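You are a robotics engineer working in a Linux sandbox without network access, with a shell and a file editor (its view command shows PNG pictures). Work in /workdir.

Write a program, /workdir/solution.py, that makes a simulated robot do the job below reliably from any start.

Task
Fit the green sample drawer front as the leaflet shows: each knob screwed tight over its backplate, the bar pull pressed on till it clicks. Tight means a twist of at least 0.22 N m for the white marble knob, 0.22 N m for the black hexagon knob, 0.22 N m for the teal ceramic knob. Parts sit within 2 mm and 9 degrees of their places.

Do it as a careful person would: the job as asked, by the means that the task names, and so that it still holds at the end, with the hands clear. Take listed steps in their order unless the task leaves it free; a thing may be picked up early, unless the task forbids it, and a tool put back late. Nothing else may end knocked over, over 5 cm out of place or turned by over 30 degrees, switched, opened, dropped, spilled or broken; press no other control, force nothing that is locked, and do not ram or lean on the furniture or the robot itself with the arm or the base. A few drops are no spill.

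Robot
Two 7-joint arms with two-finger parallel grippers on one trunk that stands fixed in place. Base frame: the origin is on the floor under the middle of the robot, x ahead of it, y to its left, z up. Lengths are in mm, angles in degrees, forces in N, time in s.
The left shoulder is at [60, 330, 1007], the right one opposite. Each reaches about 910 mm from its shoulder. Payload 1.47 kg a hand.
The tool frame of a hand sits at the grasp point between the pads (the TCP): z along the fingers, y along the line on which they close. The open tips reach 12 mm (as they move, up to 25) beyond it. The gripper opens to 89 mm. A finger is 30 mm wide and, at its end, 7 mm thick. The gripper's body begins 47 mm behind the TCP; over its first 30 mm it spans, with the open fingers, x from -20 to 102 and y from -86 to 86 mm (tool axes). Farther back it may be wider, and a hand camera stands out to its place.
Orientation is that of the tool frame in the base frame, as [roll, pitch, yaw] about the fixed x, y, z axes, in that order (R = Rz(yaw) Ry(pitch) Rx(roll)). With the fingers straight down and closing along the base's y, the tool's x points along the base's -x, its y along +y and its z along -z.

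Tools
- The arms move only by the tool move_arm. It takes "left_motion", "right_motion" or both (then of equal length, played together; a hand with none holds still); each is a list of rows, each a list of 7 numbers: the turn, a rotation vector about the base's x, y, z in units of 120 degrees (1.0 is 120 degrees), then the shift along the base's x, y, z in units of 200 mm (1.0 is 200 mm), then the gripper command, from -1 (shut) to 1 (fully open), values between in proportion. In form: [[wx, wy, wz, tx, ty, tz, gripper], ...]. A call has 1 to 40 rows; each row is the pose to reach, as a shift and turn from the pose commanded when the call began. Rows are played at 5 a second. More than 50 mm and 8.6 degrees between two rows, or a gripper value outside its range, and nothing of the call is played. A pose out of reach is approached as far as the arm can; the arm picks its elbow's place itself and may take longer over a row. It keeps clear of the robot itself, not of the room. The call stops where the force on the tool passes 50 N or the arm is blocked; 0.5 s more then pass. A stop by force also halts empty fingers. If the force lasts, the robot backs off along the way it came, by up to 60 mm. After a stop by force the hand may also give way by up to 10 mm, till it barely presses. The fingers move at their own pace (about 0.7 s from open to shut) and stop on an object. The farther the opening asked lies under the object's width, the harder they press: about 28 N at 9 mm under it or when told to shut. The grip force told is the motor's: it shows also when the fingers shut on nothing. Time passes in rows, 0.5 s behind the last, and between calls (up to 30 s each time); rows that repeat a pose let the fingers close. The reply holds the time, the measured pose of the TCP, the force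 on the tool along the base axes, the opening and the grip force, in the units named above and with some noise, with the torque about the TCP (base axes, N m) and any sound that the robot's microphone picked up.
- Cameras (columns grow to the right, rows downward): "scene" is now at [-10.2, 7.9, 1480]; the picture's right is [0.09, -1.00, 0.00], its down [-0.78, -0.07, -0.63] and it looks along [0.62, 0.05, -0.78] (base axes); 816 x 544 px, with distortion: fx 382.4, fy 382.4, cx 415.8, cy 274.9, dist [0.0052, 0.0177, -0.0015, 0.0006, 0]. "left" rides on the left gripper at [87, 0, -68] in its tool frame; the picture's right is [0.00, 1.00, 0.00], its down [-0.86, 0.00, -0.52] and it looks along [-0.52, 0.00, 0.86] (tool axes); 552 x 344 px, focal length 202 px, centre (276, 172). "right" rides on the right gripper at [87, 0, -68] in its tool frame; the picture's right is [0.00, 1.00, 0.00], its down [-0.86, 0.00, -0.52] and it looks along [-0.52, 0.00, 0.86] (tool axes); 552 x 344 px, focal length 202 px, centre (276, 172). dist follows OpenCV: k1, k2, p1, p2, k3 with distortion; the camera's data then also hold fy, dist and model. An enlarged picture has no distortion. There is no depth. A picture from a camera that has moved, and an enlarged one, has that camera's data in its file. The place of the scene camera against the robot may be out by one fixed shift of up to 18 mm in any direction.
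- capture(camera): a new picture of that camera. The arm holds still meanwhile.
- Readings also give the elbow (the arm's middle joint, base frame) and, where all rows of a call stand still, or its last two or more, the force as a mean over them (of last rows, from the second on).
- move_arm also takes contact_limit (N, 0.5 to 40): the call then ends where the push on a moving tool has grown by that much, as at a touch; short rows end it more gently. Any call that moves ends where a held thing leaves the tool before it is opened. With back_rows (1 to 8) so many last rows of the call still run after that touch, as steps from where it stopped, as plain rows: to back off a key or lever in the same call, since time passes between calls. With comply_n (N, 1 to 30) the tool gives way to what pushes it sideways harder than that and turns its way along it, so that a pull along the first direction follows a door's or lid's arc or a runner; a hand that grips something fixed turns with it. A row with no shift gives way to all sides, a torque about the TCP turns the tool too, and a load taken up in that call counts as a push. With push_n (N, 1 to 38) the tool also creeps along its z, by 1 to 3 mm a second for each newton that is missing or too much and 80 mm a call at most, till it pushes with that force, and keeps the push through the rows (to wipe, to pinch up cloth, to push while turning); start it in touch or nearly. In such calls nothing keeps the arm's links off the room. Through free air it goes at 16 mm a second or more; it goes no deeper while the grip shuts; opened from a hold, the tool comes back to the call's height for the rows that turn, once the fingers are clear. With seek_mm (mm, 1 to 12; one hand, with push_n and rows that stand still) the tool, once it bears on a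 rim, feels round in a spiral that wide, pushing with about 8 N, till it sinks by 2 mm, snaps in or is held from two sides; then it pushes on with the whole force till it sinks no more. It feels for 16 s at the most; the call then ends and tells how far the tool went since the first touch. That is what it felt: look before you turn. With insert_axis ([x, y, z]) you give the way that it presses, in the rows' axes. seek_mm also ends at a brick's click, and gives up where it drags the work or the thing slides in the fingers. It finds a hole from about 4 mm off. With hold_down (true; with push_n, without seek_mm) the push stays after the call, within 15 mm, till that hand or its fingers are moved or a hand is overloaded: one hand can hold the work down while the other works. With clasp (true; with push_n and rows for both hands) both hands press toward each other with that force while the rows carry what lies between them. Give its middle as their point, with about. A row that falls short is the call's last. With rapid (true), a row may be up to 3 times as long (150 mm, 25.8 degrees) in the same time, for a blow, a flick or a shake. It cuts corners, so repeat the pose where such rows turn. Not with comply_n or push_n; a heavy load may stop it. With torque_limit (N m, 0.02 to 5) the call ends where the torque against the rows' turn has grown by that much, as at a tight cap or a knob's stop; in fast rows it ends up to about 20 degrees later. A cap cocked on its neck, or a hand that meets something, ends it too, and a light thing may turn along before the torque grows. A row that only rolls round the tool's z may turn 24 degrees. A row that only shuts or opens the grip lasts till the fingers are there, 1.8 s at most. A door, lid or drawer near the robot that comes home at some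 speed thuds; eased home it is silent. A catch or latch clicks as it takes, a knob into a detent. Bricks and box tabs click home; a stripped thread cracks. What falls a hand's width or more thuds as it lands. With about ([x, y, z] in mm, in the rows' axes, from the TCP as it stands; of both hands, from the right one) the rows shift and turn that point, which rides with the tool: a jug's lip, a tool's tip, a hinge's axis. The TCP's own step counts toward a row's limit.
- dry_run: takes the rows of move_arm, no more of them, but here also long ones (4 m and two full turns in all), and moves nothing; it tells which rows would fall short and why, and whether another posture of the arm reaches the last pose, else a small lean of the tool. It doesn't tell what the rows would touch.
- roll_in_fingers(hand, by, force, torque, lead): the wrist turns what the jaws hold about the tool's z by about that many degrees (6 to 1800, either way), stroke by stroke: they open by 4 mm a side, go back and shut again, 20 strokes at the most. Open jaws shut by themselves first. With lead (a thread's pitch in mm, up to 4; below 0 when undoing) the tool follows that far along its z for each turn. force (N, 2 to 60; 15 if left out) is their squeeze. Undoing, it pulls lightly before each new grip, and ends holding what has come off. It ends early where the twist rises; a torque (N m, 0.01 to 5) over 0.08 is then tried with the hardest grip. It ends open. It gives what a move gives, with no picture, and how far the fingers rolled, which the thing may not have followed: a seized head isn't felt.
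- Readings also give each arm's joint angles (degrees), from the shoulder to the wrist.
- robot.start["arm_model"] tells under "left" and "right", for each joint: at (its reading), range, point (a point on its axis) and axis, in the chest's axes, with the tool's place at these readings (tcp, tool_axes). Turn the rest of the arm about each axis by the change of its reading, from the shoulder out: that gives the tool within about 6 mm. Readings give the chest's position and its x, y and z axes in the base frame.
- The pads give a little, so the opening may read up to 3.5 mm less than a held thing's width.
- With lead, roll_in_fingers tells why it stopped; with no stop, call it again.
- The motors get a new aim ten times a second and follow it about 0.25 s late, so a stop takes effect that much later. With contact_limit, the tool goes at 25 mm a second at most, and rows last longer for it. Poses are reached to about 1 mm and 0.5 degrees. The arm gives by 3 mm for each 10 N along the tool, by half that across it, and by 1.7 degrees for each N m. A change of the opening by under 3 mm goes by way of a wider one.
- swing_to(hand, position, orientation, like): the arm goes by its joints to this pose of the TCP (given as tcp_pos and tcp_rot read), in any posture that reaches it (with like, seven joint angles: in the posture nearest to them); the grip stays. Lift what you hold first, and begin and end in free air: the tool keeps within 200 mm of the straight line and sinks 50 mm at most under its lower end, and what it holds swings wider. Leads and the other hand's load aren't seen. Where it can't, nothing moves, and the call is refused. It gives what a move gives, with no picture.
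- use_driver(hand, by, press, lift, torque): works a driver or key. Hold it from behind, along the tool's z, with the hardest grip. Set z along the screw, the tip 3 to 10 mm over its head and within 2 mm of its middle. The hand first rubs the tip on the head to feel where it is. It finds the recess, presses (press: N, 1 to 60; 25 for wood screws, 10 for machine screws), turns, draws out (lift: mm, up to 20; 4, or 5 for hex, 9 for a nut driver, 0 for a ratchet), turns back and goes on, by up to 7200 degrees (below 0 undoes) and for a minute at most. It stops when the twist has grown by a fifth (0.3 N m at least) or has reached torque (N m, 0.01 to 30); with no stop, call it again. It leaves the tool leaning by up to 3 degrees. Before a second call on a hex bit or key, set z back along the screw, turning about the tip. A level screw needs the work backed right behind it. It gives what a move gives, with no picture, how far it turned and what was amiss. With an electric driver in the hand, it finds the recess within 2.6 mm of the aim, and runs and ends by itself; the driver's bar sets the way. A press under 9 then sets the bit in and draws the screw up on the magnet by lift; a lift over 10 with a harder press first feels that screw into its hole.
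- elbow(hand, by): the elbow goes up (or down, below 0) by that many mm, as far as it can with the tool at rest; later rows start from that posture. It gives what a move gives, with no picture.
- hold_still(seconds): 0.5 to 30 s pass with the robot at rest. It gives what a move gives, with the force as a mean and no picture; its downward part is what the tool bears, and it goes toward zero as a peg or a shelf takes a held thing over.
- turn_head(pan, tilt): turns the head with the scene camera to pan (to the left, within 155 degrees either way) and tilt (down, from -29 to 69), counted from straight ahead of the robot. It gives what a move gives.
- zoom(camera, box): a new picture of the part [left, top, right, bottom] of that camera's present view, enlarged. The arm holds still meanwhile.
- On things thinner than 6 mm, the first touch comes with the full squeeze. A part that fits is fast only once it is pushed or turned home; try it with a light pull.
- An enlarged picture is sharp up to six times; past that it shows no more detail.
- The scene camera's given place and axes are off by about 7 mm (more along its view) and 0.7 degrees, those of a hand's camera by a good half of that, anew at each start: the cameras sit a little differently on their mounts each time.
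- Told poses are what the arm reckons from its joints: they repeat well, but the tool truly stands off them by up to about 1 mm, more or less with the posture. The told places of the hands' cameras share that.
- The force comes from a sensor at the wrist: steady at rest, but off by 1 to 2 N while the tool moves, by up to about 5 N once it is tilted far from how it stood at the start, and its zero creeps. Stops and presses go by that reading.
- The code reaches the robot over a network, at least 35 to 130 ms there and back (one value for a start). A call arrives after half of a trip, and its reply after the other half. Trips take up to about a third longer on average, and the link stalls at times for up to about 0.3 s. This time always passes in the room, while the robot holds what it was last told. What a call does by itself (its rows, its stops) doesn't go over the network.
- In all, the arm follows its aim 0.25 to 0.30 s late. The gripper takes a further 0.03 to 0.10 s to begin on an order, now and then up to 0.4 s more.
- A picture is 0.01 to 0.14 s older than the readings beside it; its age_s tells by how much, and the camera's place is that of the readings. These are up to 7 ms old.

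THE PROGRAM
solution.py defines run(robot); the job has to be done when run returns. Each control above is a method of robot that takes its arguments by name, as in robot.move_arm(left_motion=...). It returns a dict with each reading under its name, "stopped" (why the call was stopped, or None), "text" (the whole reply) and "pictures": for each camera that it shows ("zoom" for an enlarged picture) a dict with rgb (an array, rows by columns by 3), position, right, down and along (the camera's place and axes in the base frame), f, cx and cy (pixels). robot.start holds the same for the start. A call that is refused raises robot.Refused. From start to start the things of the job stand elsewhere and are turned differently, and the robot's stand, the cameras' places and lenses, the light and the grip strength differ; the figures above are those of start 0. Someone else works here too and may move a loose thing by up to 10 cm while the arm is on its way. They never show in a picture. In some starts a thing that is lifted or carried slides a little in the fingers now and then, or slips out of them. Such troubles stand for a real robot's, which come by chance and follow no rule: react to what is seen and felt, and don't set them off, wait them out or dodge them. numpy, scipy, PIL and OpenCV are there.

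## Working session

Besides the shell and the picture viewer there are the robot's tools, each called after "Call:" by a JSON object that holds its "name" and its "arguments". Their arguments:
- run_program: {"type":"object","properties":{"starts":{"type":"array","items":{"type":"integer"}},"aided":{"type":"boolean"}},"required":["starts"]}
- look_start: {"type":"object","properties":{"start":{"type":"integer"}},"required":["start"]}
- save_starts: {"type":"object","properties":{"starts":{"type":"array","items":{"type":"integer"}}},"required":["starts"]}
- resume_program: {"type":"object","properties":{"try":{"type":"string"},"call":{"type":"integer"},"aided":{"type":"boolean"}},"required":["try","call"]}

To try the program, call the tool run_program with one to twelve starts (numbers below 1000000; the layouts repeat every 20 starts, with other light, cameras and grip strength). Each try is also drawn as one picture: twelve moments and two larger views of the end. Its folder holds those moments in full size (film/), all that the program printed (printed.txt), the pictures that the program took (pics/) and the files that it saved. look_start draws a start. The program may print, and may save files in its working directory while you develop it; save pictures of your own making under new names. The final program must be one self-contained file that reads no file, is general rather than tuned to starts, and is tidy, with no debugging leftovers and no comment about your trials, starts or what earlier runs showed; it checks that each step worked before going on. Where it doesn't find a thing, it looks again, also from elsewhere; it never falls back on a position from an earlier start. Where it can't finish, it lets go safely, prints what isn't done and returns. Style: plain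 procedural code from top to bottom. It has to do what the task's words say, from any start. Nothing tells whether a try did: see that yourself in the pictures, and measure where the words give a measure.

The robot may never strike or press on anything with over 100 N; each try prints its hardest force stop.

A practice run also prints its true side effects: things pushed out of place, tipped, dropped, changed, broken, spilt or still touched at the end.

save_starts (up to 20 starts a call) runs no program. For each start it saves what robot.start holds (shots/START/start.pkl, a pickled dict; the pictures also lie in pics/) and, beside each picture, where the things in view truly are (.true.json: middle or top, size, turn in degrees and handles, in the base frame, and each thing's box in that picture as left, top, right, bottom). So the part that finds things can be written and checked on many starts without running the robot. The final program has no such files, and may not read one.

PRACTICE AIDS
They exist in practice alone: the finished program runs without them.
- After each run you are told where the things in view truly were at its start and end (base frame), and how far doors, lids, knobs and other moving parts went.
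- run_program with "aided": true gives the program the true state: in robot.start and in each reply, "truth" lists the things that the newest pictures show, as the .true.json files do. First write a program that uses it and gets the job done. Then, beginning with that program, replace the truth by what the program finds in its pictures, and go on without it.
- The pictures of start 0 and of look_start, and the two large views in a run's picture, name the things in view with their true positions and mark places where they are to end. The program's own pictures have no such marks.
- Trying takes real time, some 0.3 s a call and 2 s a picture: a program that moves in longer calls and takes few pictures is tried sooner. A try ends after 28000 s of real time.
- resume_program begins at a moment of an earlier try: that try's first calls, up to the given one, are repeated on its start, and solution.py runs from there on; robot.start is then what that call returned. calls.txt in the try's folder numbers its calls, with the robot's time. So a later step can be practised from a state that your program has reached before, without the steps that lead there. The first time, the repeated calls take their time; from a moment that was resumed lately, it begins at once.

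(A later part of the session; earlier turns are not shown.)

View /workdir/runs/022_start21/film.png

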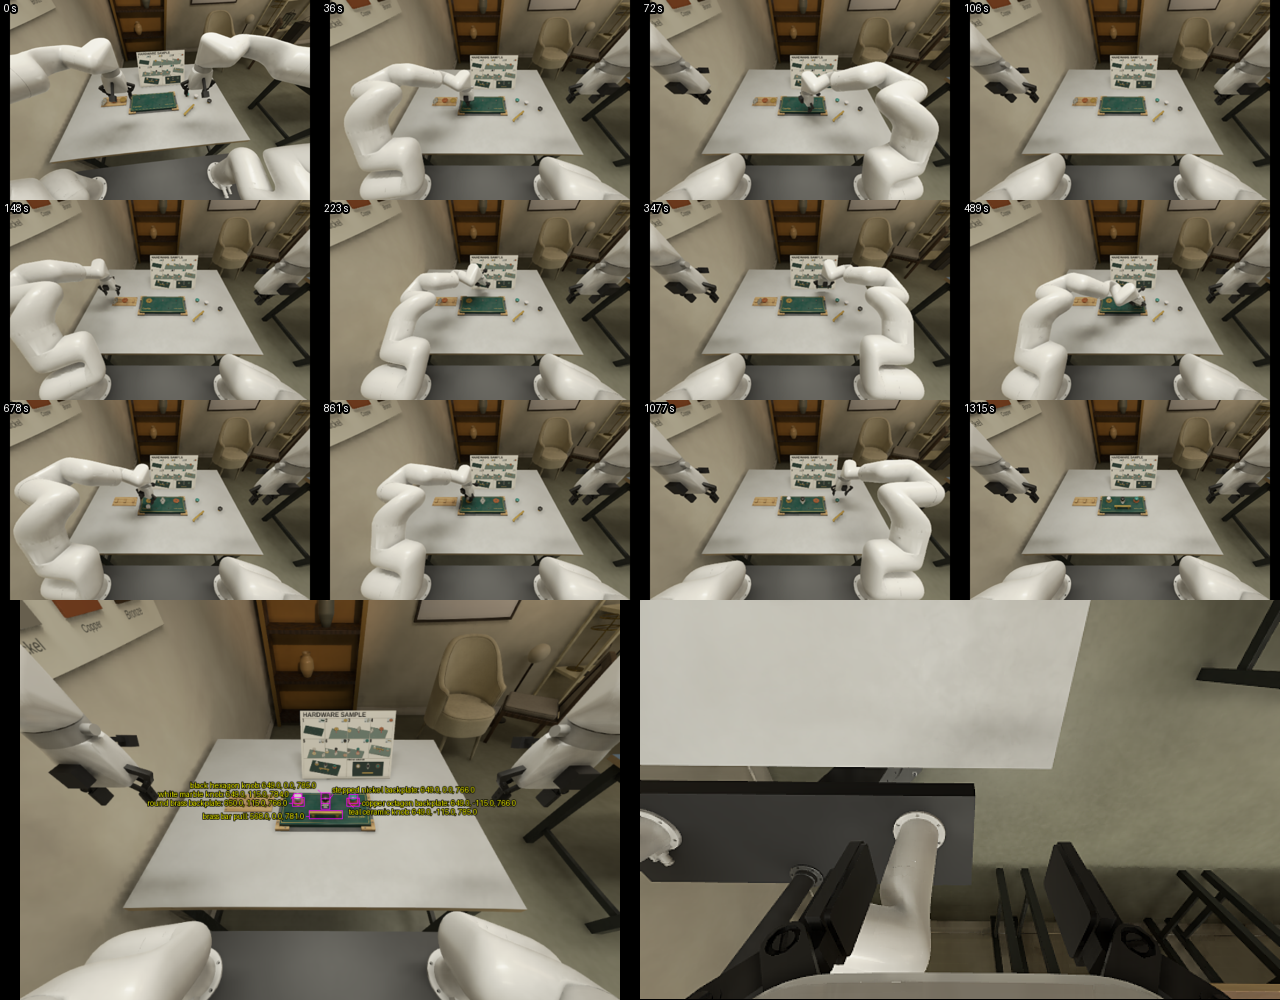

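```bash
cd /workdir; awk '/^\[1173  0.2/{p=1} p' runs/022_start23/detail.txt | sed 's/E\[[^]]*\] //' | cut -c1-220; grep -c "seek_mm" runs/022_start*/printed.txt; grep -h "look_in_hand\|insert " runs/022_start*/printed.txt | grep -A1 " -4[5-9]\.\| -5[0-9]\." | cut -c1-140 | grep -v '^--'
```

```text
[1173  0.2] make_plan left goal=seat lean 0 w 14 cost 1.4 place [567.8 148.8 809.3] yaw -90 tilt 0
      . 1176.2 move l J[ 36  37  16  86 -12  59  56] {'left_motion': 3} pos [466.4, -138.7, 849.2] rot [-179.8, 0.2, -0.2] F [-0.2, -0.2, -0.2] open 31.6  
      . 1178.9 move l J[ 28  41  26  89 -20  54   2] {'left_motion': 10} pos [466.3, -137.3, 814.2] rot [179.1, -0.7, -58.0] F [0.0, 0.4, -0.6] open 31.6  
      . 1179.8 move l J[ 29  43  26  88 -20  54   2] {'left_motion': 1} pos [466.1, -137.3, 802.9] rot [178.9, 0.1, -58.5] F [0.2, 0.2, 0.1] open 31.6  
      . 1181.4 move l J[ 29  44  25  88 -21  52   3] {'left_motion': 5, 'contact_limit': 5} pos [466.3, -138.2, 785.3] rot [179.4, -0.1, -58.5] F [0.0, 0.0, 0.0] open 31.6  
      . 1183.0 move l J[ 29  44  25  88 -21  52   3] {'left_motion': 3} pos [466.3, -138.2, 785.3] rot [179.4, -0.2, -58.0] F [-0.1, 0.8, -0.1] open 14.0  
[1183  0.0] close_on True left w 14 open 14.0 miss [ 0.1 -0.5  0.1]
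      . 1184.3 move l J[ 29  40  26  87 -19  57   2] {'left_motion': 3} pos [466.2, -137.5, 827.8] rot [179.3, 0.0, -57.9] F [-0.2, 0.0, -1.9] open 14.0  
      . 1188.4 move l J[ -7  25  30 110 -16  48 -59] {'left_motion': 17} pos [567.7, 148.3, 832.8] rot [-179.9, -0.2, -89.8] F [0.0, 0.0, -1.4] open 14.0  
      . 1189.2 move l J[ -7  25  30 111 -17  47 -59] {'left_motion': 1} pos [567.2, 148.1, 832.1] rot [-179.4, -0.2, -90.3] F [-0.2, 0.1, -1.4] open 14.0  
   follow [-0.2 -0.1] 0.00 err [-0.7 -0.3] -0.14
[1189  0.0] look_in_hand None 0.80 [  0.7   0.1 -45.3] err [-0.4 -2.6 -0.2] tilt 1.1/1 yaw -0.4
      . 1190.4 move l J[ -6  27  29 110 -18  48 -58] {'left_motion': 1} pos [568.1, 148.9, 822.6] rot [179.6, 0.8, -89.9] F [0.1, 0.1, -1.6] open 14.0  
      . 1192.2 move l J[ -6  27  28 110 -18  48 -58] {'left_motion': 11, 'contact_limit': 6} pos [568.3, 148.8, 819.4] rot [179.5, 0.5, -90.0] F [-0.3, -0.5, -1.7] open 14.0 stopped in row 6 (left hand): the force on the
      . 1193.8 move l J[ -6  28  28 110 -18  47 -58] {'left_motion': 5, 'push_n': 5} pos [568.1, 147.9, 813.4] rot [179.4, 0.3, -90.1] F [-1.7, -2.1, -0.3] open 14.0  
   ! move_arm  None {'push_n': 5}
      . 1194.8 move l J[ -7  26  29 110 -17  49 -59] {'left_motion': 2} pos [568.5, 149.4, 828.7] rot [179.6, 0.5, -89.9] F [0.2, 0.2, -1.7] open 14.0  
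   follow [ 0.1 -0.1] -0.04 err [-0.5 -0.3] -0.19
[1195  0.0] look_in_hand None 0.81 [  0.9   0.1 -44.6] err [-0.6 -2.  -0.5] tilt 0.6/0 yaw -0.0
      . 1196.2 move l J[ -6  27  28 110 -18  48 -58] {'left_motion': 1} pos [567.2, 148.6, 822.5] rot [-180.0, 1.2, -90.0] F [-0.1, -0.4, -1.4] open 14.0  
      . 1197.0 move l J[ -6  27  28 110 -18  48 -58] {'left_motion': 1} pos [568.6, 149.1, 821.9] rot [-180.0, 1.2, -90.0] F [0.0, -0.1, -1.2] open 14.0  
      . 1198.2 move l J[ -6  27  28 110 -18  48 -58] {'left_motion': 11, 'contact_limit': 6} pos [568.5, 149.0, 820.3] rot [-180.0, 1.1, -90.0] F [0.0, 0.3, -0.1] open 14.0 stopped in row 3 (left hand): the force on the 
      . 1199.9 move l J[ -6  27  28 110 -18  48 -58] {'left_motion': 5, 'push_n': 5} pos [568.8, 149.1, 820.1] rot [179.9, 0.8, -90.1] F [-1.7, 1.6, 3.4] open 14.0  
   ! move_arm  None {'push_n': 5}
      . 1204.5 move l J[ -4  28  27 111 -20  46 -55] {'left_motion': 5, 'push_n': 8, 'seek_mm': 4} pos [567.1, 146.9, 808.9] rot [-179.3, 1.9, -89.7] F [0.9, -0.8, 0.4] open 14.0 stopped in row 5 (left hand): it sank and
   ! move_arm stopped in row 5 (left hand): it sank and bears again, or is held from two sides; the commanded pose is now the measured one snap {'push_n': 8, 'seek_mm': 4}
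[1204  0.3] insert True foot 1.2 open 14.0
      . 1206.8 move l J[ -4  28  27 111 -20  46 -55] {'left_motion': 8, 'push_n': 15} pos [567.2, 146.8, 808.9] rot [-179.2, 1.9, -89.7] F [-5.8, 2.4, 13.7] open 14.0  
   ! move_arm  None {'push_n': 15}
      . 1210.5 move l J[ -4  28  27 111 -20  46 -55] {'left_motion': 22, 'contact_limit': 5} pos [567.1, 146.8, 808.9] rot [-179.2, 1.9, -89.7] F [1.4, -0.6, -2.6] open 14.0 stopped in row 15 (left hand): the force on th
      . 1211.9 move l J[ -4  28  27 111 -20  46 -55] {'left_motion': 3} pos [567.1, 146.9, 808.9] rot [-179.2, 1.9, -89.7] F [0.3, -0.2, -0.3] open 32.4  
      . 1213.4 move l J[ -6  22  29 109 -16  53 -58] {'left_motion': 4} pos [567.3, 147.7, 863.5] rot [-179.2, 1.9, -89.7] F [-0.6, 0.1, -0.1] open 32.4  
[1213  0.0] press_home True
      . 1215.2 move l J[ -6  22  29 109 -16  53 -58] {'left_motion': 3} pos [567.2, 147.4, 864.5] rot [-179.2, 1.9, -89.7] F [-0.4, -0.1, 0.1] open 88.8  
   follow [ 0.  -0.8] -0.12 err [-0.5 -1. ] -0.26
[1215  0.3] in_seat bar pu False 0.91 off [-0.7 -2.3  3.6] tilt 0.7 yaw 0.2; err [-0.9 -3.3  2.7] tilt 0.7/0 yaw 0.1
      . 1217.7 move l J[ -3  18  24 112 -12  52 -27] {'left_motion': 6} pos [557.9, 159.2, 874.2] rot [-178.2, 1.1, -54.5] F [0.3, -0.6, -0.2] open 88.8  
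      . 1218.6 move l J[ -3  18  24 112 -12  52 -27] {'left_motion': 1} pos [558.8, 159.4, 874.8] rot [-178.2, 1.2, -54.7] F [-0.3, 0.1, -0.2] open 88.8  
   follow [ 0.5 -0.7] -0.10 err [-0.1 -0.9] -0.24
[1219  0.3] in_seat bar pu True 0.77 off [-0.1 -1.3  1. ] tilt 0.4 yaw 0.5; err [-0.2 -2.4  0.1] tilt 0.4/0 yaw 0.3
      . 1220.2 move l J[ -3  17  24 111 -11  55 -28] {'left_motion': 2} pos [558.6, 159.2, 890.2] rot [-178.2, 1.1, -54.7] F [0.1, 0.2, -0.7] open 88.8  
      . 1223.2 move l J[-24 -34   3 122   2  92 -22] {'left_motion': 11} pos [339.7, 430.2, 1120.4] rot [-179.9, -0.2, 0.0] F [-0.1, 0.3, 0.0] open 88.8  
      . 1224.0 move l J[-24 -34   3 122   2  92 -22] {'left_motion': 1} pos [340.1, 430.0, 1120.2] rot [-179.8, 0.0, -0.1] F [0.4, 0.2, 0.1] open 88.8  
runs/022_start20/printed.txt:1
runs/022_start21/printed.txt:0
runs/022_start22/printed.txt:1
runs/022_start23/printed.txt:4
runs/022_start24/printed.txt:3
runs/022_start25/printed.txt:0
runs/022_start26/printed.txt:1
runs/022_start27/printed.txt:1
runs/022_start28/printed.txt:0
runs/022_start29/printed.txt:12
runs/022_start30/printed.txt:0
runs/022_start31/printed.txt:1
[ 933  0.0] look_in_hand None 0.80 [  0.9  -0.3 -45.3] err [0.7 1.7 0. ] tilt 1.5/1 yaw -0.0
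[ 939  0.1] insert True foot 0.2 open 13.9
[1291  0.0] look_in_hand None 0.79 [ -1.3   0.4 -46.1] err [ 0.1 -1.  -0.1] tilt 1.2/1 yaw -0.3
[1298  0.2] insert True foot 0.2 open 13.9
[ 981  0.0] look_in_hand None 0.78 [ -0.3  -0.1 -45.2] err [-0.1  1.5 -0.9] tilt 0.2/0 yaw 0.1
[ 988  0.1] insert True foot 0.9 open 14.0
[1189  0.0] look_in_hand None 0.80 [  0.7   0.1 -45.3] err [-0.4 -2.6 -0.2] tilt 1.1/1 yaw -0.4
[1195  0.0] look_in_hand None 0.81 [  0.9   0.1 -44.6] err [-0.6 -2.  -0.5] tilt 0.6/0 yaw -0.0
[1040  0.0] look_in_hand None 0.82 [  0.4   0.1 -45.5] err [-0.   0.3  0. ] tilt 1.0/0 yaw 0.5
[1047  0.1] insert True foot 0.2 open 14.1
[ 930  0.1] look_in_hand None 0.76 [  0.2  -0.  -45.6] err [ 0.1  1.5 -0.7] tilt 0.3/1 yaw -0.1
[ 936  0.2] insert True foot -0.2 open 14.1
[1012  0.1] look_in_hand None 0.74 [ -1.8  -0.1 -52.4] err [-0.5 -0.9 -6.4] tilt 3.2/1 yaw 0.1
[1020  0.1] look_in_hand None 0.80 [ -5.6  -0.2 -51.2] err [-0.5 -4.5 -5.7] tilt 2.1/1 yaw -0.2
[1031  0.4] insert True foot -6.9 open 13.9
[ 922  0.0] look_in_hand None 0.86 [  1.2   0.3 -45.3] err [ 1.1 -0.9 -0.1] tilt 1.5/1 yaw 0.4
[ 928  0.1] insert True foot -0.2 open 14.0
[2056  0.0] look_in_hand None 0.78 [  0.3   0.3 -46.9] err [ 0.2 -1.1 -0.4] tilt 1.4/1 yaw 0.0
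[2061  0.2] insert True foot 0.3 open 14.0
[1400  0.0] look_in_hand None 0.77 [  0.1  -0.  -45.5] err [ 0.2 -0.1 -0.2] tilt 0.3/1 yaw -0.2
[1406  0.2] insert True foot 1.0 open 13.9
```

```bash
cd /workdir && wc -l src/*.py && cat src/a_models.py
```

```text
  167 src/a_models.py
  398 src/b_vision.py
  502 src/c_robot.py
  503 src/d_job.py
 1570 total
"""Fits the green sample drawer front: three backplates, three knobs and the bar pull.

Lengths are in mm and angles in degrees. A pose is a 4 x 4 matrix. The drawer front's own frame
lies in the middle of its face, x away from the robot; a part's lies in the middle of its foot.
"""
import functools
import itertools

import cv2
import numpy as np
from scipy import ndimage
from scipy.optimize import least_squares
from scipy.spatial import ConvexHull, cKDTree
from scipy.spatial.transform import Rotation


# ---------------------------------------------------------------- geometry

def shift(x=0.0, y=0.0, z=0.0):
    pose = np.eye(4)
    pose[:3, 3] = x, y, z
    return pose


def turn(x=0.0, y=0.0, z=0.0):
    """The pose turned by this rotation vector."""
    pose = np.eye(4)
    pose[:3, :3] = cv2.Rodrigues(np.radians([x, y, z]))[0]
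    return pose


def apply(pose, points):
    return np.asarray(points, float) @ pose[:3, :3].T + pose[:3, 3]


def inverse(pose):
    return np.linalg.inv(pose)


def wrap(angle, period=360.0):
    return (angle + period / 2) % period - period / 2


def yaw_of(pose):
    return np.degrees(np.arctan2(pose[1, 0] - pose[0, 1], pose[0, 0] + pose[1, 1]))


def tilt_of(pose):
    return np.degrees(np.arccos(np.clip(pose[2, 2], -1, 1)))


def cheapest(entries):
    """The pair of a cost and a choice with the least cost."""
    return min(entries, key=lambda entry: entry[0], default=(np.inf, None))


def lathe(profile, sides=32, phase=0.0, y=0.0):
    """The corners of a solid of revolution with this (radius, height) profile."""
    angles = np.radians(phase + np.arange(sides) * 360 / sides)
    return np.array([(r * np.cos(a), y + r * np.sin(a), z) for r, z in profile for a in angles])


def block(xs, ys, zs):
    return np.array(list(itertools.product(xs, ys, zs)), float)


def bevelled(x, y, low, high, bevel):
    return np.vstack([block((dx - x, x - dx), (dy - y, y - dy), (low + dz, high - dz))
                      for dx, dy, dz in bevel * (1 - np.eye(3))])


def stepped_line(inset):
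    """The line that follows the edge of the nickel plate."""
    corner = np.array([(38, 8), (26, 8), (26, 14), (12, 14), (12, 20)]) - inset
    half = np.vstack([corner, corner[::-1] * (-1, 1)])
    return np.c_[np.vstack([half, -half]), np.full(20, 5.0)]


# ---------------------------------------------------------------- the things of the job

FRONT = np.array([85.0, 180.0])         # half sizes of the drawer front
BORDER = np.array([77.6, 172.6])        # half sizes of the gold line on it
FRONT_HEIGHT = 24.0                     # of its face over the table
TALLEST_PART = 33.0
STUD_X, STUD_Y, STUD_HEIGHT = 33.4, 115.0, 16.0
PIN_X, PIN_Y, PIN_HEIGHT = -47.6, 48.0, 11.0
OCTAGON = 1 / np.cos(np.pi / 8)
THREAD_LEAD, THREAD_LENGTH = 1.0, 6.0
THREAD_EXTRA_TURN = 26.0                # a knob is tight this far past whole turns
TIGHTENING_TORQUE = 0.32                # N m; the job asks for 0.22 at least
RACK = np.array([50.0, 100.0])          # half sizes of the rack on which the backplates lie
LEAFLET_HALF_WIDTH, LEAFLET_HEIGHT, LEAFLET_DEPTH, LEAFLET_LEAN = 210.0, 265.0, 193.0, 27.0
LEAFLET_PICTURES = np.array([(23.0, -101.0, 45.3), (25.0, 101.0, 49.3)])    # the dark ones, from its foot

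# The top faces of the drawer front with its studs, pins and jig, and those of the rack.
FRONT_TOPS = [block(*np.c_[-FRONT, FRONT], (0,)), block((-100, 100), (-195, 195), (-22,))]
FRONT_TOPS += [block((x, 100), (y, 195), (-10,)) * (*corner, 1)
               for x, y in ((51, 180), (85, 138)) for corner in itertools.product((-1, 1), repeat=2)]
FRONT_TOPS += [lathe([(5, STUD_HEIGHT)], 8) + (STUD_X, y, 0) for y in (-STUD_Y, 0, STUD_Y)]
FRONT_TOPS += [lathe([(3, PIN_HEIGHT)], 8) + (PIN_X, y, 0) for y in (-PIN_Y, PIN_Y)]
RACK_TOPS = [block(*np.c_[-RACK, RACK], (5,))] + [block((-22, 22), (y - 10, y + 10), (15,)) for y in (-72, 0, 72)]


def make_grips(point, directions, width, depth, *uses):
    """Ways to hold a part. Each has a frame at the point between the pads, whose y is the line of
    closing, and tells how far the tips reach past that point and what it is good for besides
    moving the part: to 'fit' it, or to 'pass' it to the other hand."""
    return [dict(frame=shift(*point) @ turn(z=direction - 90), width=width, depth=depth, uses=uses)
            for direction in directions]


def make_part(kind, solids, seat, period, grips, rests, leans, lines=((), ())):
    """solids: (material, corners of a convex piece); seat: its place on the drawer front;
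    period: of its symmetry (0 if round); rests: the tilts at which it can lie; leans: further
    tilts where it lies against something; lines: those that show on its top and on its underside."""
    corners = np.vstack([c for _, c in solids])
    return dict(kind=kind, solids=solids, seat=shift(*seat), period=period, grips=grips, rests=rests,
                leans=leans, lines=lines, corners=corners, height=corners[:, 2].max(),
                radius=np.hypot(corners[:, 0], corners[:, 1]).max(),
                faces=[np.unique(ConvexHull(c).equations.round(5), axis=0) for _, c in solids])


def make_plate(solids, y, period, holds, inlay):
    grips = [grip for directions, width in holds
             for grip in make_grips((0, 0, 2.5), directions, width, 1.8, 'fit', 'pass')]
    hole = lathe([(7.5, 5)], 4, 45)
    return make_part('plate', solids, (STUD_X, y, 0), period, grips, (0, 180), (20, 42, 66),
                     ([hole, inlay(2.4), inlay(3.4)], [line * (1, 1, 0) for line in (hole, inlay(0.2))]))


def make_knob(material, head, y, period, width):
    grips = make_grips((0, 0, 22), range(0, 360, period or 15), width, 9, 'fit')
    grips += make_grips((0, 0, 5), range(0, 360, 15), 22, 5, 'pass')
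    if period:
        grips += make_grips((0, 0, 22), range(period // 2, 360, period), 36, 9)
    solids = [(material, head), ('brass', lathe([(11, 0), (11, 14)]))]
    return make_part('knob', solids, (STUD_X, y, 5), period, grips, (0, 70, 90, 180), (30,))


def make_bar():
    solids = [('brass', bevelled(7, 65, 22, 33, 0.85))]
    grips = make_grips((0, 0, 27.5), (0, 180), 14, 6.5, 'fit')
    for y in (-PIN_Y, PIN_Y):
        solids += [('brass', lathe(leg, 16, 0, y)) for leg in ([(8, 0), (8, 12), (5.5, 16)], [(5.5, 16), (5.5, 22)])]
        grips += make_grips((0, y, 7), (90, 270), 16, 5, 'pass')
    return make_part('bar', solids, (PIN_X, 0, 0), 180, grips, (0, 93, 180), (15, 35))


# In the order of the leaflet's steps.
PARTS = {
    'round brass backplate': make_plate(
        [('brass', lathe([(25.6, 0), (26, 0.4), (26, 4.6), (25.6, 5)], 48))], STUD_Y, 90,
        [(range(0, 360, 15), 52)], lambda inset: lathe([(26 - inset, 5)], 48)),
    'stepped nickel backplate': make_plate(
        [('nickel', bevelled(x, y, 0, 5, 0.4)) for x, y in ((38, 8), (26, 14), (12, 20))], 0, 180,
        [((90, 270), 40), ((0, 180), 76)], stepped_line),
    'copper octagon backplate': make_plate(
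        [('copper', lathe([(25 * OCTAGON, 0.2), (25 * OCTAGON, 4.8)], 8, 22.5))], -STUD_Y, 90,
        [(range(0, 360, 45), 50)], lambda inset: lathe([((25 - inset) * OCTAGON, 5)], 8, 22.5)),
    'white marble knob': make_knob(
        'white', lathe([(15.6, 14), (17, 15.4), (17, 29.5), (16.5, 30.5), (15.5, 31)]), STUD_Y, 0, 34),
    'black hexagon knob': make_knob(
        'black', lathe([(17, 14), (18.5, 15.1), (18.5, 29.1), (14.2, 32)], 6), 0, 60, 32),
    'teal ceramic knob': make_knob(
        'teal', lathe([(12, 14), (15.8, 14.8), (17.25, 16.4), (17.25, 26.4), (16.1, 28), (9, 33)]), -STUD_Y, 0, 34.5),
    'bar pull': make_bar(),
}
```

```bash
cd /workdir && cat src/b_vision.py
```

```text
# ---------------------------------------------------------------- pictures

# Share of red, share of blue, their spread, the range of brightness, where the table's is 1, and
# how far a paler highlight counts.
MATERIALS = {
    'brass': (0.445, 0.185, 0.045, 0.15, 1.6, 0.7),
    'copper': (0.525, 0.18, 0.05, 0.12, 1.5, 0.7),
    'nickel': (0.34, 0.325, 0.04, 0.2, 1.6, 0),
    'white': (0.345, 0.323, 0.035, 0.36, 1.7, 0),
    'black': (0.355, 0.305, 0.05, 0.0, 0.36, 0),
    'teal': (0.22, 0.37, 0.09, 0.05, 1.2, 0),
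    'wood': (0.42, 0.235, 0.055, 0.4, 1.3, 0),
}
FAINT, CLEAR = 0.28, 0.5                # scores of a match that is worth a closer look, and of a sure one


def table_colour(picture):
    """The colour that the grey table has in a wide picture of this camera."""
    rows, columns = picture['rgb'].shape[:2]
    pixels = picture['rgb'][rows // 5:-rows // 5:2, columns // 8:-columns // 8:2].reshape(-1, 3).astype(float)
    light = pixels.mean(1)
    grey = (np.ptp(pixels, axis=1) < 0.3 * light) & (light > np.percentile(light, 40))
    return np.median(pixels[grey] if grey.any() else pixels, axis=0)


def make_view(picture, white, mount=np.eye(4)):
    """A colour-balanced picture with its camera's pose; mount corrects the told pose."""
    pose = shift(*picture['position'])
    axes = np.array([picture['right'], picture['down'], picture['along']], float).T
    pose[:3, :3] = Rotation.from_matrix(axes).as_matrix()
    return dict(pose=pose @ mount, f=picture['f'], centre=np.array([picture['cx'], picture['cy']]) - 0.5,
                image=(picture['rgb'] / white).astype(np.float32),
                covered=np.zeros(picture['rgb'].shape[:2], np.uint8))


def project(view, points):
    local = (np.asarray(points, float) - view['pose'][:3, 3]) @ view['pose'][:3, :3]
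    return view['f'] * local[..., :2] / np.maximum(local[..., 2:], 1) + view['centre']


def on_level(view, pixels, z):
    """Where the rays of these pixels meet the height z."""
    flat = (np.asarray(pixels, float) - view['centre']) / view['f']
    rays = np.concatenate([flat, np.ones_like(flat[..., :1])], -1) @ view['pose'][:3, :3].T
    eye = view['pose'][:3, 3]
    return eye + rays * (z - eye[2]) / np.minimum(rays[..., 2:], -1e-3)


def in_picture(view, pixels, margin=3):
    return ((pixels > margin) & (pixels < np.array(view['image'].shape[1::-1]) - 1 - margin)).all(-1)


def cover(view, corners):
    """A copy of the view in which no part is sought where this convex solid shows."""
    hull = cv2.convexHull(project(view, corners).clip(-5000, 5000).astype(np.int32))
    return dict(view, covered=cv2.fillConvexPoly(view['covered'].copy(), hull, 1))


def sample(image, pixels):
    """The values of an image at a two-dimensional array of pixel positions."""
    pixels = pixels.astype(np.float32)
    return cv2.remap(image, pixels[..., 0], pixels[..., 1], cv2.INTER_LINEAR, borderMode=cv2.BORDER_REPLICATE)


def blur(image, sigma):
    return cv2.GaussianBlur(image, (0, 0), sigma)


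def likeness(image, material):
    """How much each pixel looks like the material, from 0 to 1."""
    red, blue, spread, dark, bright, gloss = MATERIALS[material]
    light = image.mean(-1)
    reds, blues = ((image[..., channel] + 0.01) / (3 * light + 0.03) for channel in (0, 2))
    hue = 0
    for weight, wash in [(1, 0)] + [(gloss, np.clip(light - 0.55, 0, 0.8))] * (gloss > 0):
        gap = np.hypot(reds - red - wash * (1 / 3 - red), blues - blue - wash * (1 / 3 - blue))
        hue = np.maximum(hue, weight * np.exp(-0.5 * (gap / spread) ** 4))
    return hue * np.clip(1 + (light - dark) / 0.1, 0, 1) * np.clip(1 + (bright - light) / 0.15, 0, 1)


def edge_tensor(image, sigma):
    """The products xx, xy and yy of the colour gradients. Hue counts for more than shade."""
    light = image.mean(2, keepdims=True)
    features = blur(np.dstack([np.log(light + 0.15), 2.5 * (image - light) / (light + 0.25)]), sigma)
    dx, dy = (cv2.Sobel(features, cv2.CV_32F, *order, scale=1 / 8) for order in ((1, 0), (0, 1)))
    return np.dstack([(dx * dx).sum(2), (dx * dy).sum(2), (dy * dy).sum(2)])


def across(view, points, tangents):
    """The pixels of points on edges, and the unit normals of the edges in the picture."""
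    pixels = project(view, points)
    normals = (project(view, points + 0.1 * tangents) - pixels)[:, ::-1] * (1, -1)
    return pixels, normals / (np.linalg.norm(normals, axis=1, keepdims=True) + 1e-9)


def along_loop(loop, step):
    """Evenly spaced points on a closed line, with their directions."""
    sides = np.roll(loop, -1, 0) - loop
    lengths = np.linalg.norm(sides, axis=1) + 1e-9
    ends = np.cumsum(lengths)
    places = np.arange(step / 2, ends[-1], step)
    k = np.searchsorted(ends, places)
    directions = sides[k] / lengths[k, None]
    return loop[k] + directions * (places - ends[k] + lengths[k])[:, None], directions


# ---------------------------------------------------------------- the drawer front and the cameras

def patches(mask):
    """The convex outlines of the patches in a mask, largest first."""
    mask = cv2.morphologyEx(mask.astype(np.uint8), cv2.MORPH_CLOSE, np.ones((7, 7), np.uint8))
    contours = cv2.findContours(mask, cv2.RETR_EXTERNAL, cv2.CHAIN_APPROX_SIMPLE)[0]
    return [cv2.convexHull(c)[:, 0] for c in sorted(contours, key=cv2.contourArea, reverse=True)[:12]]


def green_patches(view):
    image = blur(view['image'], 1.2)
    return patches((image[..., 1] > 1.13 * image[..., 0]) & (image.mean(2) < 0.45))


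def rectangle(view, patch, z):
    """The rectangle round a patch at the height z: its pose, with y along it, and its half sizes."""
    centre, sizes, yaw = cv2.minAreaRect(on_level(view, patch, z)[:, :2].astype(np.float32))
    return shift(*centre, z) @ turn(z=wrap(yaw + 90 * (sizes[0] > sizes[1]), 180)), np.sort(sizes) / 2


def guess_front(view):
    """A rough pose of the drawer front from its green patch, whose size tells the distance."""
    eye = view['pose'][:3, 3]
    for patch in green_patches(view)[:3]:
        pose, (short, long) = rectangle(view, patch, eye[2] - 1000)
        if 1.5 * short < long < 2.4 * short and 125 < long < 450:
            return shift(*(pose[:3, 3] - eye) * (FRONT[1] / long - 1)) @ pose
    return None


def find_rack(views, front):
    """The pose of the wooden rack's foot, or None."""
    table = front[2, 3] - FRONT_HEIGHT
    for view in views:
        view = cover(view, apply(front, np.vstack(FRONT_TOPS) * (1.05, 1.03, 1)))
        for patch in patches((likeness(blur(view['image'], 1.2), 'wood') > 0.5) & (view['covered'] == 0))[:4]:
            pose, sizes = rectangle(view, patch, table + 4)
            if abs(sizes - RACK).max() < 8:
                return shift(z=-4) @ pose
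    return None


def find_leaflet(views, front):
    """The pose of the leaflet's foot, from the two dark pictures at its lower edge, or None."""
    table = front[2, 3] - FRONT_HEIGHT
    for view in views:
        moments = [cv2.moments(patch) for patch in green_patches(view)]
        spots = [(m['m10'] / m['m00'], m['m01'] / m['m00']) for m in moments if 2500 < m['m00'] < 20000]
        for pair in itertools.permutations(spots, 2):
            right, left = (on_level(view, spot, table + z) for spot, z in zip(pair, LEAFLET_PICTURES[:, 2]))
            printed = LEAFLET_PICTURES[1] - LEAFLET_PICTURES[0]
            yaw = np.degrees(np.arctan2(*(left - right)[1::-1]) - np.arctan2(*printed[1::-1]))
            if abs(np.linalg.norm(left - right) - np.linalg.norm(printed)) < 12 and abs(wrap(yaw)) < 70:
                return shift(*(left + right) / 2) @ turn(z=yaw) @ shift(*-LEAFLET_PICTURES.mean(0))
    return None


def gold_ridges(view):
    image = view['image']
    gold = image[..., 0] - 0.5 * image[..., 2]
    return np.maximum(blur(gold, 0.9) - blur(gold, 2.5), 0) * (blur(image[..., 1] - image[..., 0], 4) > 0.02)


def border_points():
    corners = np.array([(1, 1, 0), (-1, 1, 0), (-1, -1, 0), (1, -1, 0)]) * np.append(BORDER, 0)
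    return along_loop(corners, 5.0)


def snap_front(views, front):
    """The shift of the drawer front, up to 40 mm, that lays its border best on these views."""
    shifts = block(*[np.arange(-40, 41, 4.0)] * 3)
    points, scores = apply(front, border_points()[0][::2]) + shifts[:, None], 0
    for view in views:
        pixels = project(view, points)
        ridges = blur(np.minimum(gold_ridges(view), 0.06), 2)
        scores += (sample(ridges, pixels) * in_picture(view, pixels)).sum(1)
    return shift(*shifts[scores.argmax()]) @ front


def fit_border(views, front, front_play, mount_play, reaches=(14, 8, 4, 2, 2)):
    """Fits the front's pose and the camera's mount to the gold border in these views.

    The plays tell how far each may be off: x, y, z and yaw; three shifts and three turns.
    Returns both, or None if the border isn't there."""
    points, tangents = border_points()
    plays = np.array([*front_play, *mount_play], float)
    ridges = [gold_ridges(view) for view in views]

    def unpack(values):
        mount = shift(*values[4:7]) @ turn(*values[7:])
        return (shift(*values[:3]) @ front @ turn(z=values[3]), mount,
                [dict(view, pose=view['pose'] @ mount) for view in views])

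    def misses(scaled):
        pose, _, corrected = unpack(scaled * plays)
        gaps = np.concatenate([((project(view, apply(pose, points[good])) - found) * normals).sum(1)
                               for view, (good, found, normals) in zip(corrected, matches)])
        return np.r_[gaps / (1 + (gaps / 0.5) ** 2) ** 0.25, 0.5 * scaled]

    scaled = np.zeros(10)
    for reach in reaches:
        pose, _, corrected = unpack(scaled * plays)
        steps = np.linspace(-reach, reach, 20 * reach + 1)
        matches = []
        for view, ridge in zip(corrected, ridges):
            pixels, normals = across(view, apply(pose, points), tangents @ pose[:3, :3].T)
            values = sample(ridge, pixels[:, None] + steps[:, None] * normals[:, None])
            best = ndimage.gaussian_filter1d(values, 5).argmax(1)
            good = (values.max(1) > 0.025) & (abs(steps[best]) < reach) & in_picture(view, pixels, 5)
            matches.append((good, (pixels + steps[best, None] * normals)[good], normals[good]))
        fit = least_squares(misses, scaled, max_nfev=30)
        scaled = fit.x
    if (abs(fit.fun) < 0.55).sum() < 50 * len(views):
        return None
    return unpack(scaled * plays)[:2]


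# ---------------------------------------------------------------- finding parts

def outline(part, pose, eye, step):
    """Points on the edges of a part that show from the eye, and their directions."""
    eye = apply(inverse(pose), eye)
    basis = np.linalg.svd(eye[None])[2]
    loops = []
    for k, (_, corners) in enumerate(part['solids']):
        rays = (corners - eye) @ basis.T
        hull = cv2.convexHull((rays[:, 1:] / rays[:, :1]).astype(np.float32), returnPoints=False)
        points, directions = along_loop(corners[hull[:, 0]], step)
        shown = np.ones(len(points), bool)
        for faces in part['faces'][:k] + part['faces'][k + 1:]:
            slopes = (eye - points) @ faces[:, :3].T + 1e-9
            meets = (0.15 - points @ faces[:, :3].T - faces[:, 3]) / slopes
            shown &= np.where(slopes < 0, meets, 0).max(1).clip(0) > np.where(slopes > 0, meets, 1).min(1)
        loops.append((points[shown], directions[shown]))
    loops += [along_loop(line, step) for line in part['lines'][int(eye[2] < 0)]]
    points, directions = (np.vstack(column) for column in zip(*loops))
    return apply(pose, points), directions @ pose[:3, :3].T


def paint(part, pose, eye, to_pixels, shape):
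    """A mask for each material of a part as it shows from the eye."""
    canvas = np.zeros(shape, np.uint8)
    materials = sorted({material for material, _ in part['solids']})
    solids = [(material, apply(pose, corners)) for material, corners in part['solids']]
    for material, corners in sorted(solids, key=lambda solid: -np.linalg.norm(solid[1].mean(0) - eye)):
        hull = cv2.convexHull(to_pixels(corners).round().astype(np.int32))
        cv2.fillConvexPoly(canvas, hull, materials.index(material) + 1)
    return {material: canvas == k + 1 for k, material in enumerate(materials)}


def middle(part, pose):
    return apply(pose, (0, 0, part['height'] / 2))


def resting(part, attitude, x, y, level):
    """The pose of a part in this attitude whose middle is over (x, y) and which lies on the level."""
    centre = middle(part, attitude)
    return shift(x - centre[0], y - centre[1], level - apply(attitude, part['corners'])[:, 2].min()) @ attitude


def attitudes(part, tilts, leans=(0,)):
    """The ways in which a part can lie at these tilts and leans, in steps fine enough for a search."""
    found = []
    for tilt, lean in itertools.product(tilts, leans):
        step = (6 if part['radius'] > 30 else 15) * (2 if lean else 1)
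        yaws = range(0, 360 if tilt % 180 else part['period'] or 1, step)
        found += [turn(z=side) @ turn(y=lean) @ turn(z=yaw - side) @ turn(y=tilt)
                  for yaw in yaws for side in range(0, 360 if lean else 1, 45)]
    return found


def edge_on(part, pose, eye):
    """Whether a plate shows so little of its face that any straight edge would pass for it."""
    sight = eye - pose[:3, 3]
    return part['kind'] == 'plate' and abs(pose[:3, 2] @ sight) < 0.38 * np.linalg.norm(sight)


def match_tile(view, part, ways, x, y, level, half):
    """For each attitude, the best place of a part within a square on one level, with its score."""
    cell = 1.25
    eye = view['pose'][:3, 3]
    z = level + min(part['height'] / 2, 14)
    body = int((part['radius'] + part['height'] * 0.6 + 4) / cell)
    span = int(half / cell) + 1
    grid = np.arange(-body - span, body + span + 1) * cell
    pixels = project(view, np.dstack([*np.meshgrid(x + grid, y + grid), np.full((len(grid),) * 2, z)]))
    inside = in_picture(view, pixels) & (sample(view['covered'], pixels) == 0)
    if not inside[body:-body, body:-body].any():
        return []
    image = sample(blur(view['image'], max(0.3, 0.4 * cell * view['f'] / np.linalg.norm(eye - (x, y, z)))), pixels)
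    xx, xy, yy = blur(edge_tensor(image, 0.5), 0.7).transpose(2, 0, 1)
    edges = np.dstack([xx - yy, 2 * xy]) * (inside / (xx + yy + 0.035 ** 2))[..., None]
    materials = sorted({material for material, _ in part['solids']})
    layers = np.dstack([edges] + [likeness(image, m) * inside for m in materials]).astype(np.float32)
    evidence = blur(layers[..., 2:].max(2), 3) * blur(np.hypot(layers[..., 0], layers[..., 1]), 6)
    if evidence[body:-body, body:-body].max() < 0.04:
        return []

    def to_cells(points):
        return ((eye + (points - eye) * (z - eye[2]) / (points[:, 2:] - eye[2]))[:, :2] - (x, y)) / cell + body

    found = []
    for attitude in ways:
        pose = resting(part, attitude, x, y, level)
        if edge_on(part, pose, eye):
            continue
        points, directions = outline(part, pose, eye, 1.5)
        cells = to_cells(points)
        angles = 2 * np.arctan2(*(to_cells(points + directions) - cells).T[::-1])
        columns, rows = cells.round().astype(int).clip(0, 2 * body).T
        template = np.zeros((2 * body + 1, 2 * body + 1, layers.shape[2]), np.float32)
        np.add.at(template[..., :2], (rows, columns), -np.c_[np.cos(angles), np.sin(angles)] / len(points))
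        masks = np.dstack(list(paint(part, pose, eye, to_cells, template.shape[:2]).values()))
        template[..., 2:] = masks / masks.sum()
        _, score, _, (column, row) = cv2.minMaxLoc(cv2.matchTemplate(layers, template, cv2.TM_CCORR))
        found.append((score, shift((column - span) * cell, (row - span) * cell) @ pose))
    return found


def refine(view, part, pose, play, axes=np.eye(3)):
    """Fits a part's outline to the edges in a picture. Returns a score from 0 to 1 and the pose.

    play tells how far the given pose may be off: three shifts and three turns in the given axes."""
    if 'edges' not in view:
        view['edges'] = edge_tensor(view['image'], 1.0)
    eye, start, centre = view['pose'][:3, 3], pose, middle(part, pose)
    scale = view['f'] / max((centre - eye) @ view['pose'][:3, 2], 20)
    values = np.zeros(6)
    for reach in (4.0, 3.0, 2.2, 1.5, 1.0, 0.8, 0.8, 0.8):
        points, directions = outline(part, pose, eye, 1.0)
        pixels, normals = across(view, points, directions)
        steps = np.linspace(-1, 1, 41) * max(reach * scale, 1.5)
        xx, xy, yy = sample(view['edges'], pixels[:, None] + steps[:, None] * normals[:, None]).transpose(2, 0, 1)
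        nx, ny = normals.T[:, :, None]
        strength = np.sqrt(np.maximum(2 * (xx * nx * nx + 2 * xy * nx * ny + yy * ny * ny) - 1.3 * (xx + yy), 0))
        peaks = (strength[:, 1:-1] >= strength[:, :-2]) & (strength[:, 1:-1] > strength[:, 2:])
        clarity = strength[:, 1:-1] / (strength[:, 1:-1] + 0.025) * peaks
        best = (clarity * np.exp(-(steps[1:-1] / steps[-1]) ** 2)).argmax(1)
        shown = in_picture(view, pixels)
        weights = clarity[np.arange(len(best)), best] * shown
        pulls = np.stack([((project(view, points + e) - pixels) * normals).sum(1) for e in np.eye(3)], 1)
        jacobian = np.c_[pulls @ axes, np.radians(np.cross(points - middle(part, pose), pulls) @ axes)] * play
        gaps = steps[best + 1] + jacobian @ values
        for _ in range(4):
            near = 1 / (1 + ((gaps - jacobian @ values) / (0.35 * steps[-1])) ** 2)
            weighted = jacobian.T * weights ** 2 * near / (0.35 * steps[-1]) ** 2 / 4
            values = np.linalg.solve(weighted @ jacobian + np.eye(6), weighted @ gaps)
        offset = values * play
        pose = shift(*(centre + axes @ offset[:3])) @ turn(*axes @ offset[3:]) @ shift(*-centre) @ start
    close = np.exp(-((gaps - jacobian @ values) / max(0.8 * scale, 1.3)) ** 2)
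    score = (np.clip((weights - 0.15) / 0.4, 0, 1) * close).mean()
    masks = paint(part, pose, eye, lambda corners: project(view, corners), view['image'].shape[:2])
    area = sum(mask.sum() for mask in masks.values()) + 1
    for material, mask in masks.items():
        if mask.any():
            score *= min(1, 0.02 + 1.25 * likeness(view['image'][mask], material).mean()) ** np.sqrt(mask.sum() / area)
    return score, pose


def trust(part, pose):
    """In doubt, a part is taken to be upright; a plate's plain underside fits its top as well."""
    return 1 if tilt_of(pose) < 45 else 0.8 if part['kind'] == 'plate' else 0.87


def best_of(matches):
    return max(matches, key=lambda match: match[0], default=(0.0, None))


def search(view, part, ways, spots):
    """The best match of a part in one of these attitudes and squares (x, y, level, half size):
    its score and pose."""
    found = sorted((match for spot in spots for match in match_tile(view, part, ways, *spot)),
                   key=lambda match: -match[0])
    tried = []
    for score, pose in found:
        if len(tried) < 8 and score > 0.75 and all(not alike(part, pose, other, 4, 20) for _, other in tried):
            flat = abs(pose[2, 2]) > 0.99
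            tried.append(refine(view, part, pose, (5, 5, 0.5, 0.7, 0.7, 10) if flat else (5, 5, 2, 12, 12, 12)))
    return best_of((score * trust(part, pose), pose) for score, pose in tried)


def offsets(part, pose, other):
    """How far a part's two poses lie apart: the shift of its foot, the tilt and the turn."""
    between = inverse(other) @ pose
    return between[:3, 3], tilt_of(between), wrap(yaw_of(between), part['period']) if part['period'] else 0.0


def alike(part, pose, other, distance, angle):
    gap, tilt, yaw = offsets(part, pose, other)
    return np.linalg.norm(gap) < distance and tilt < angle and abs(yaw) < angle
```

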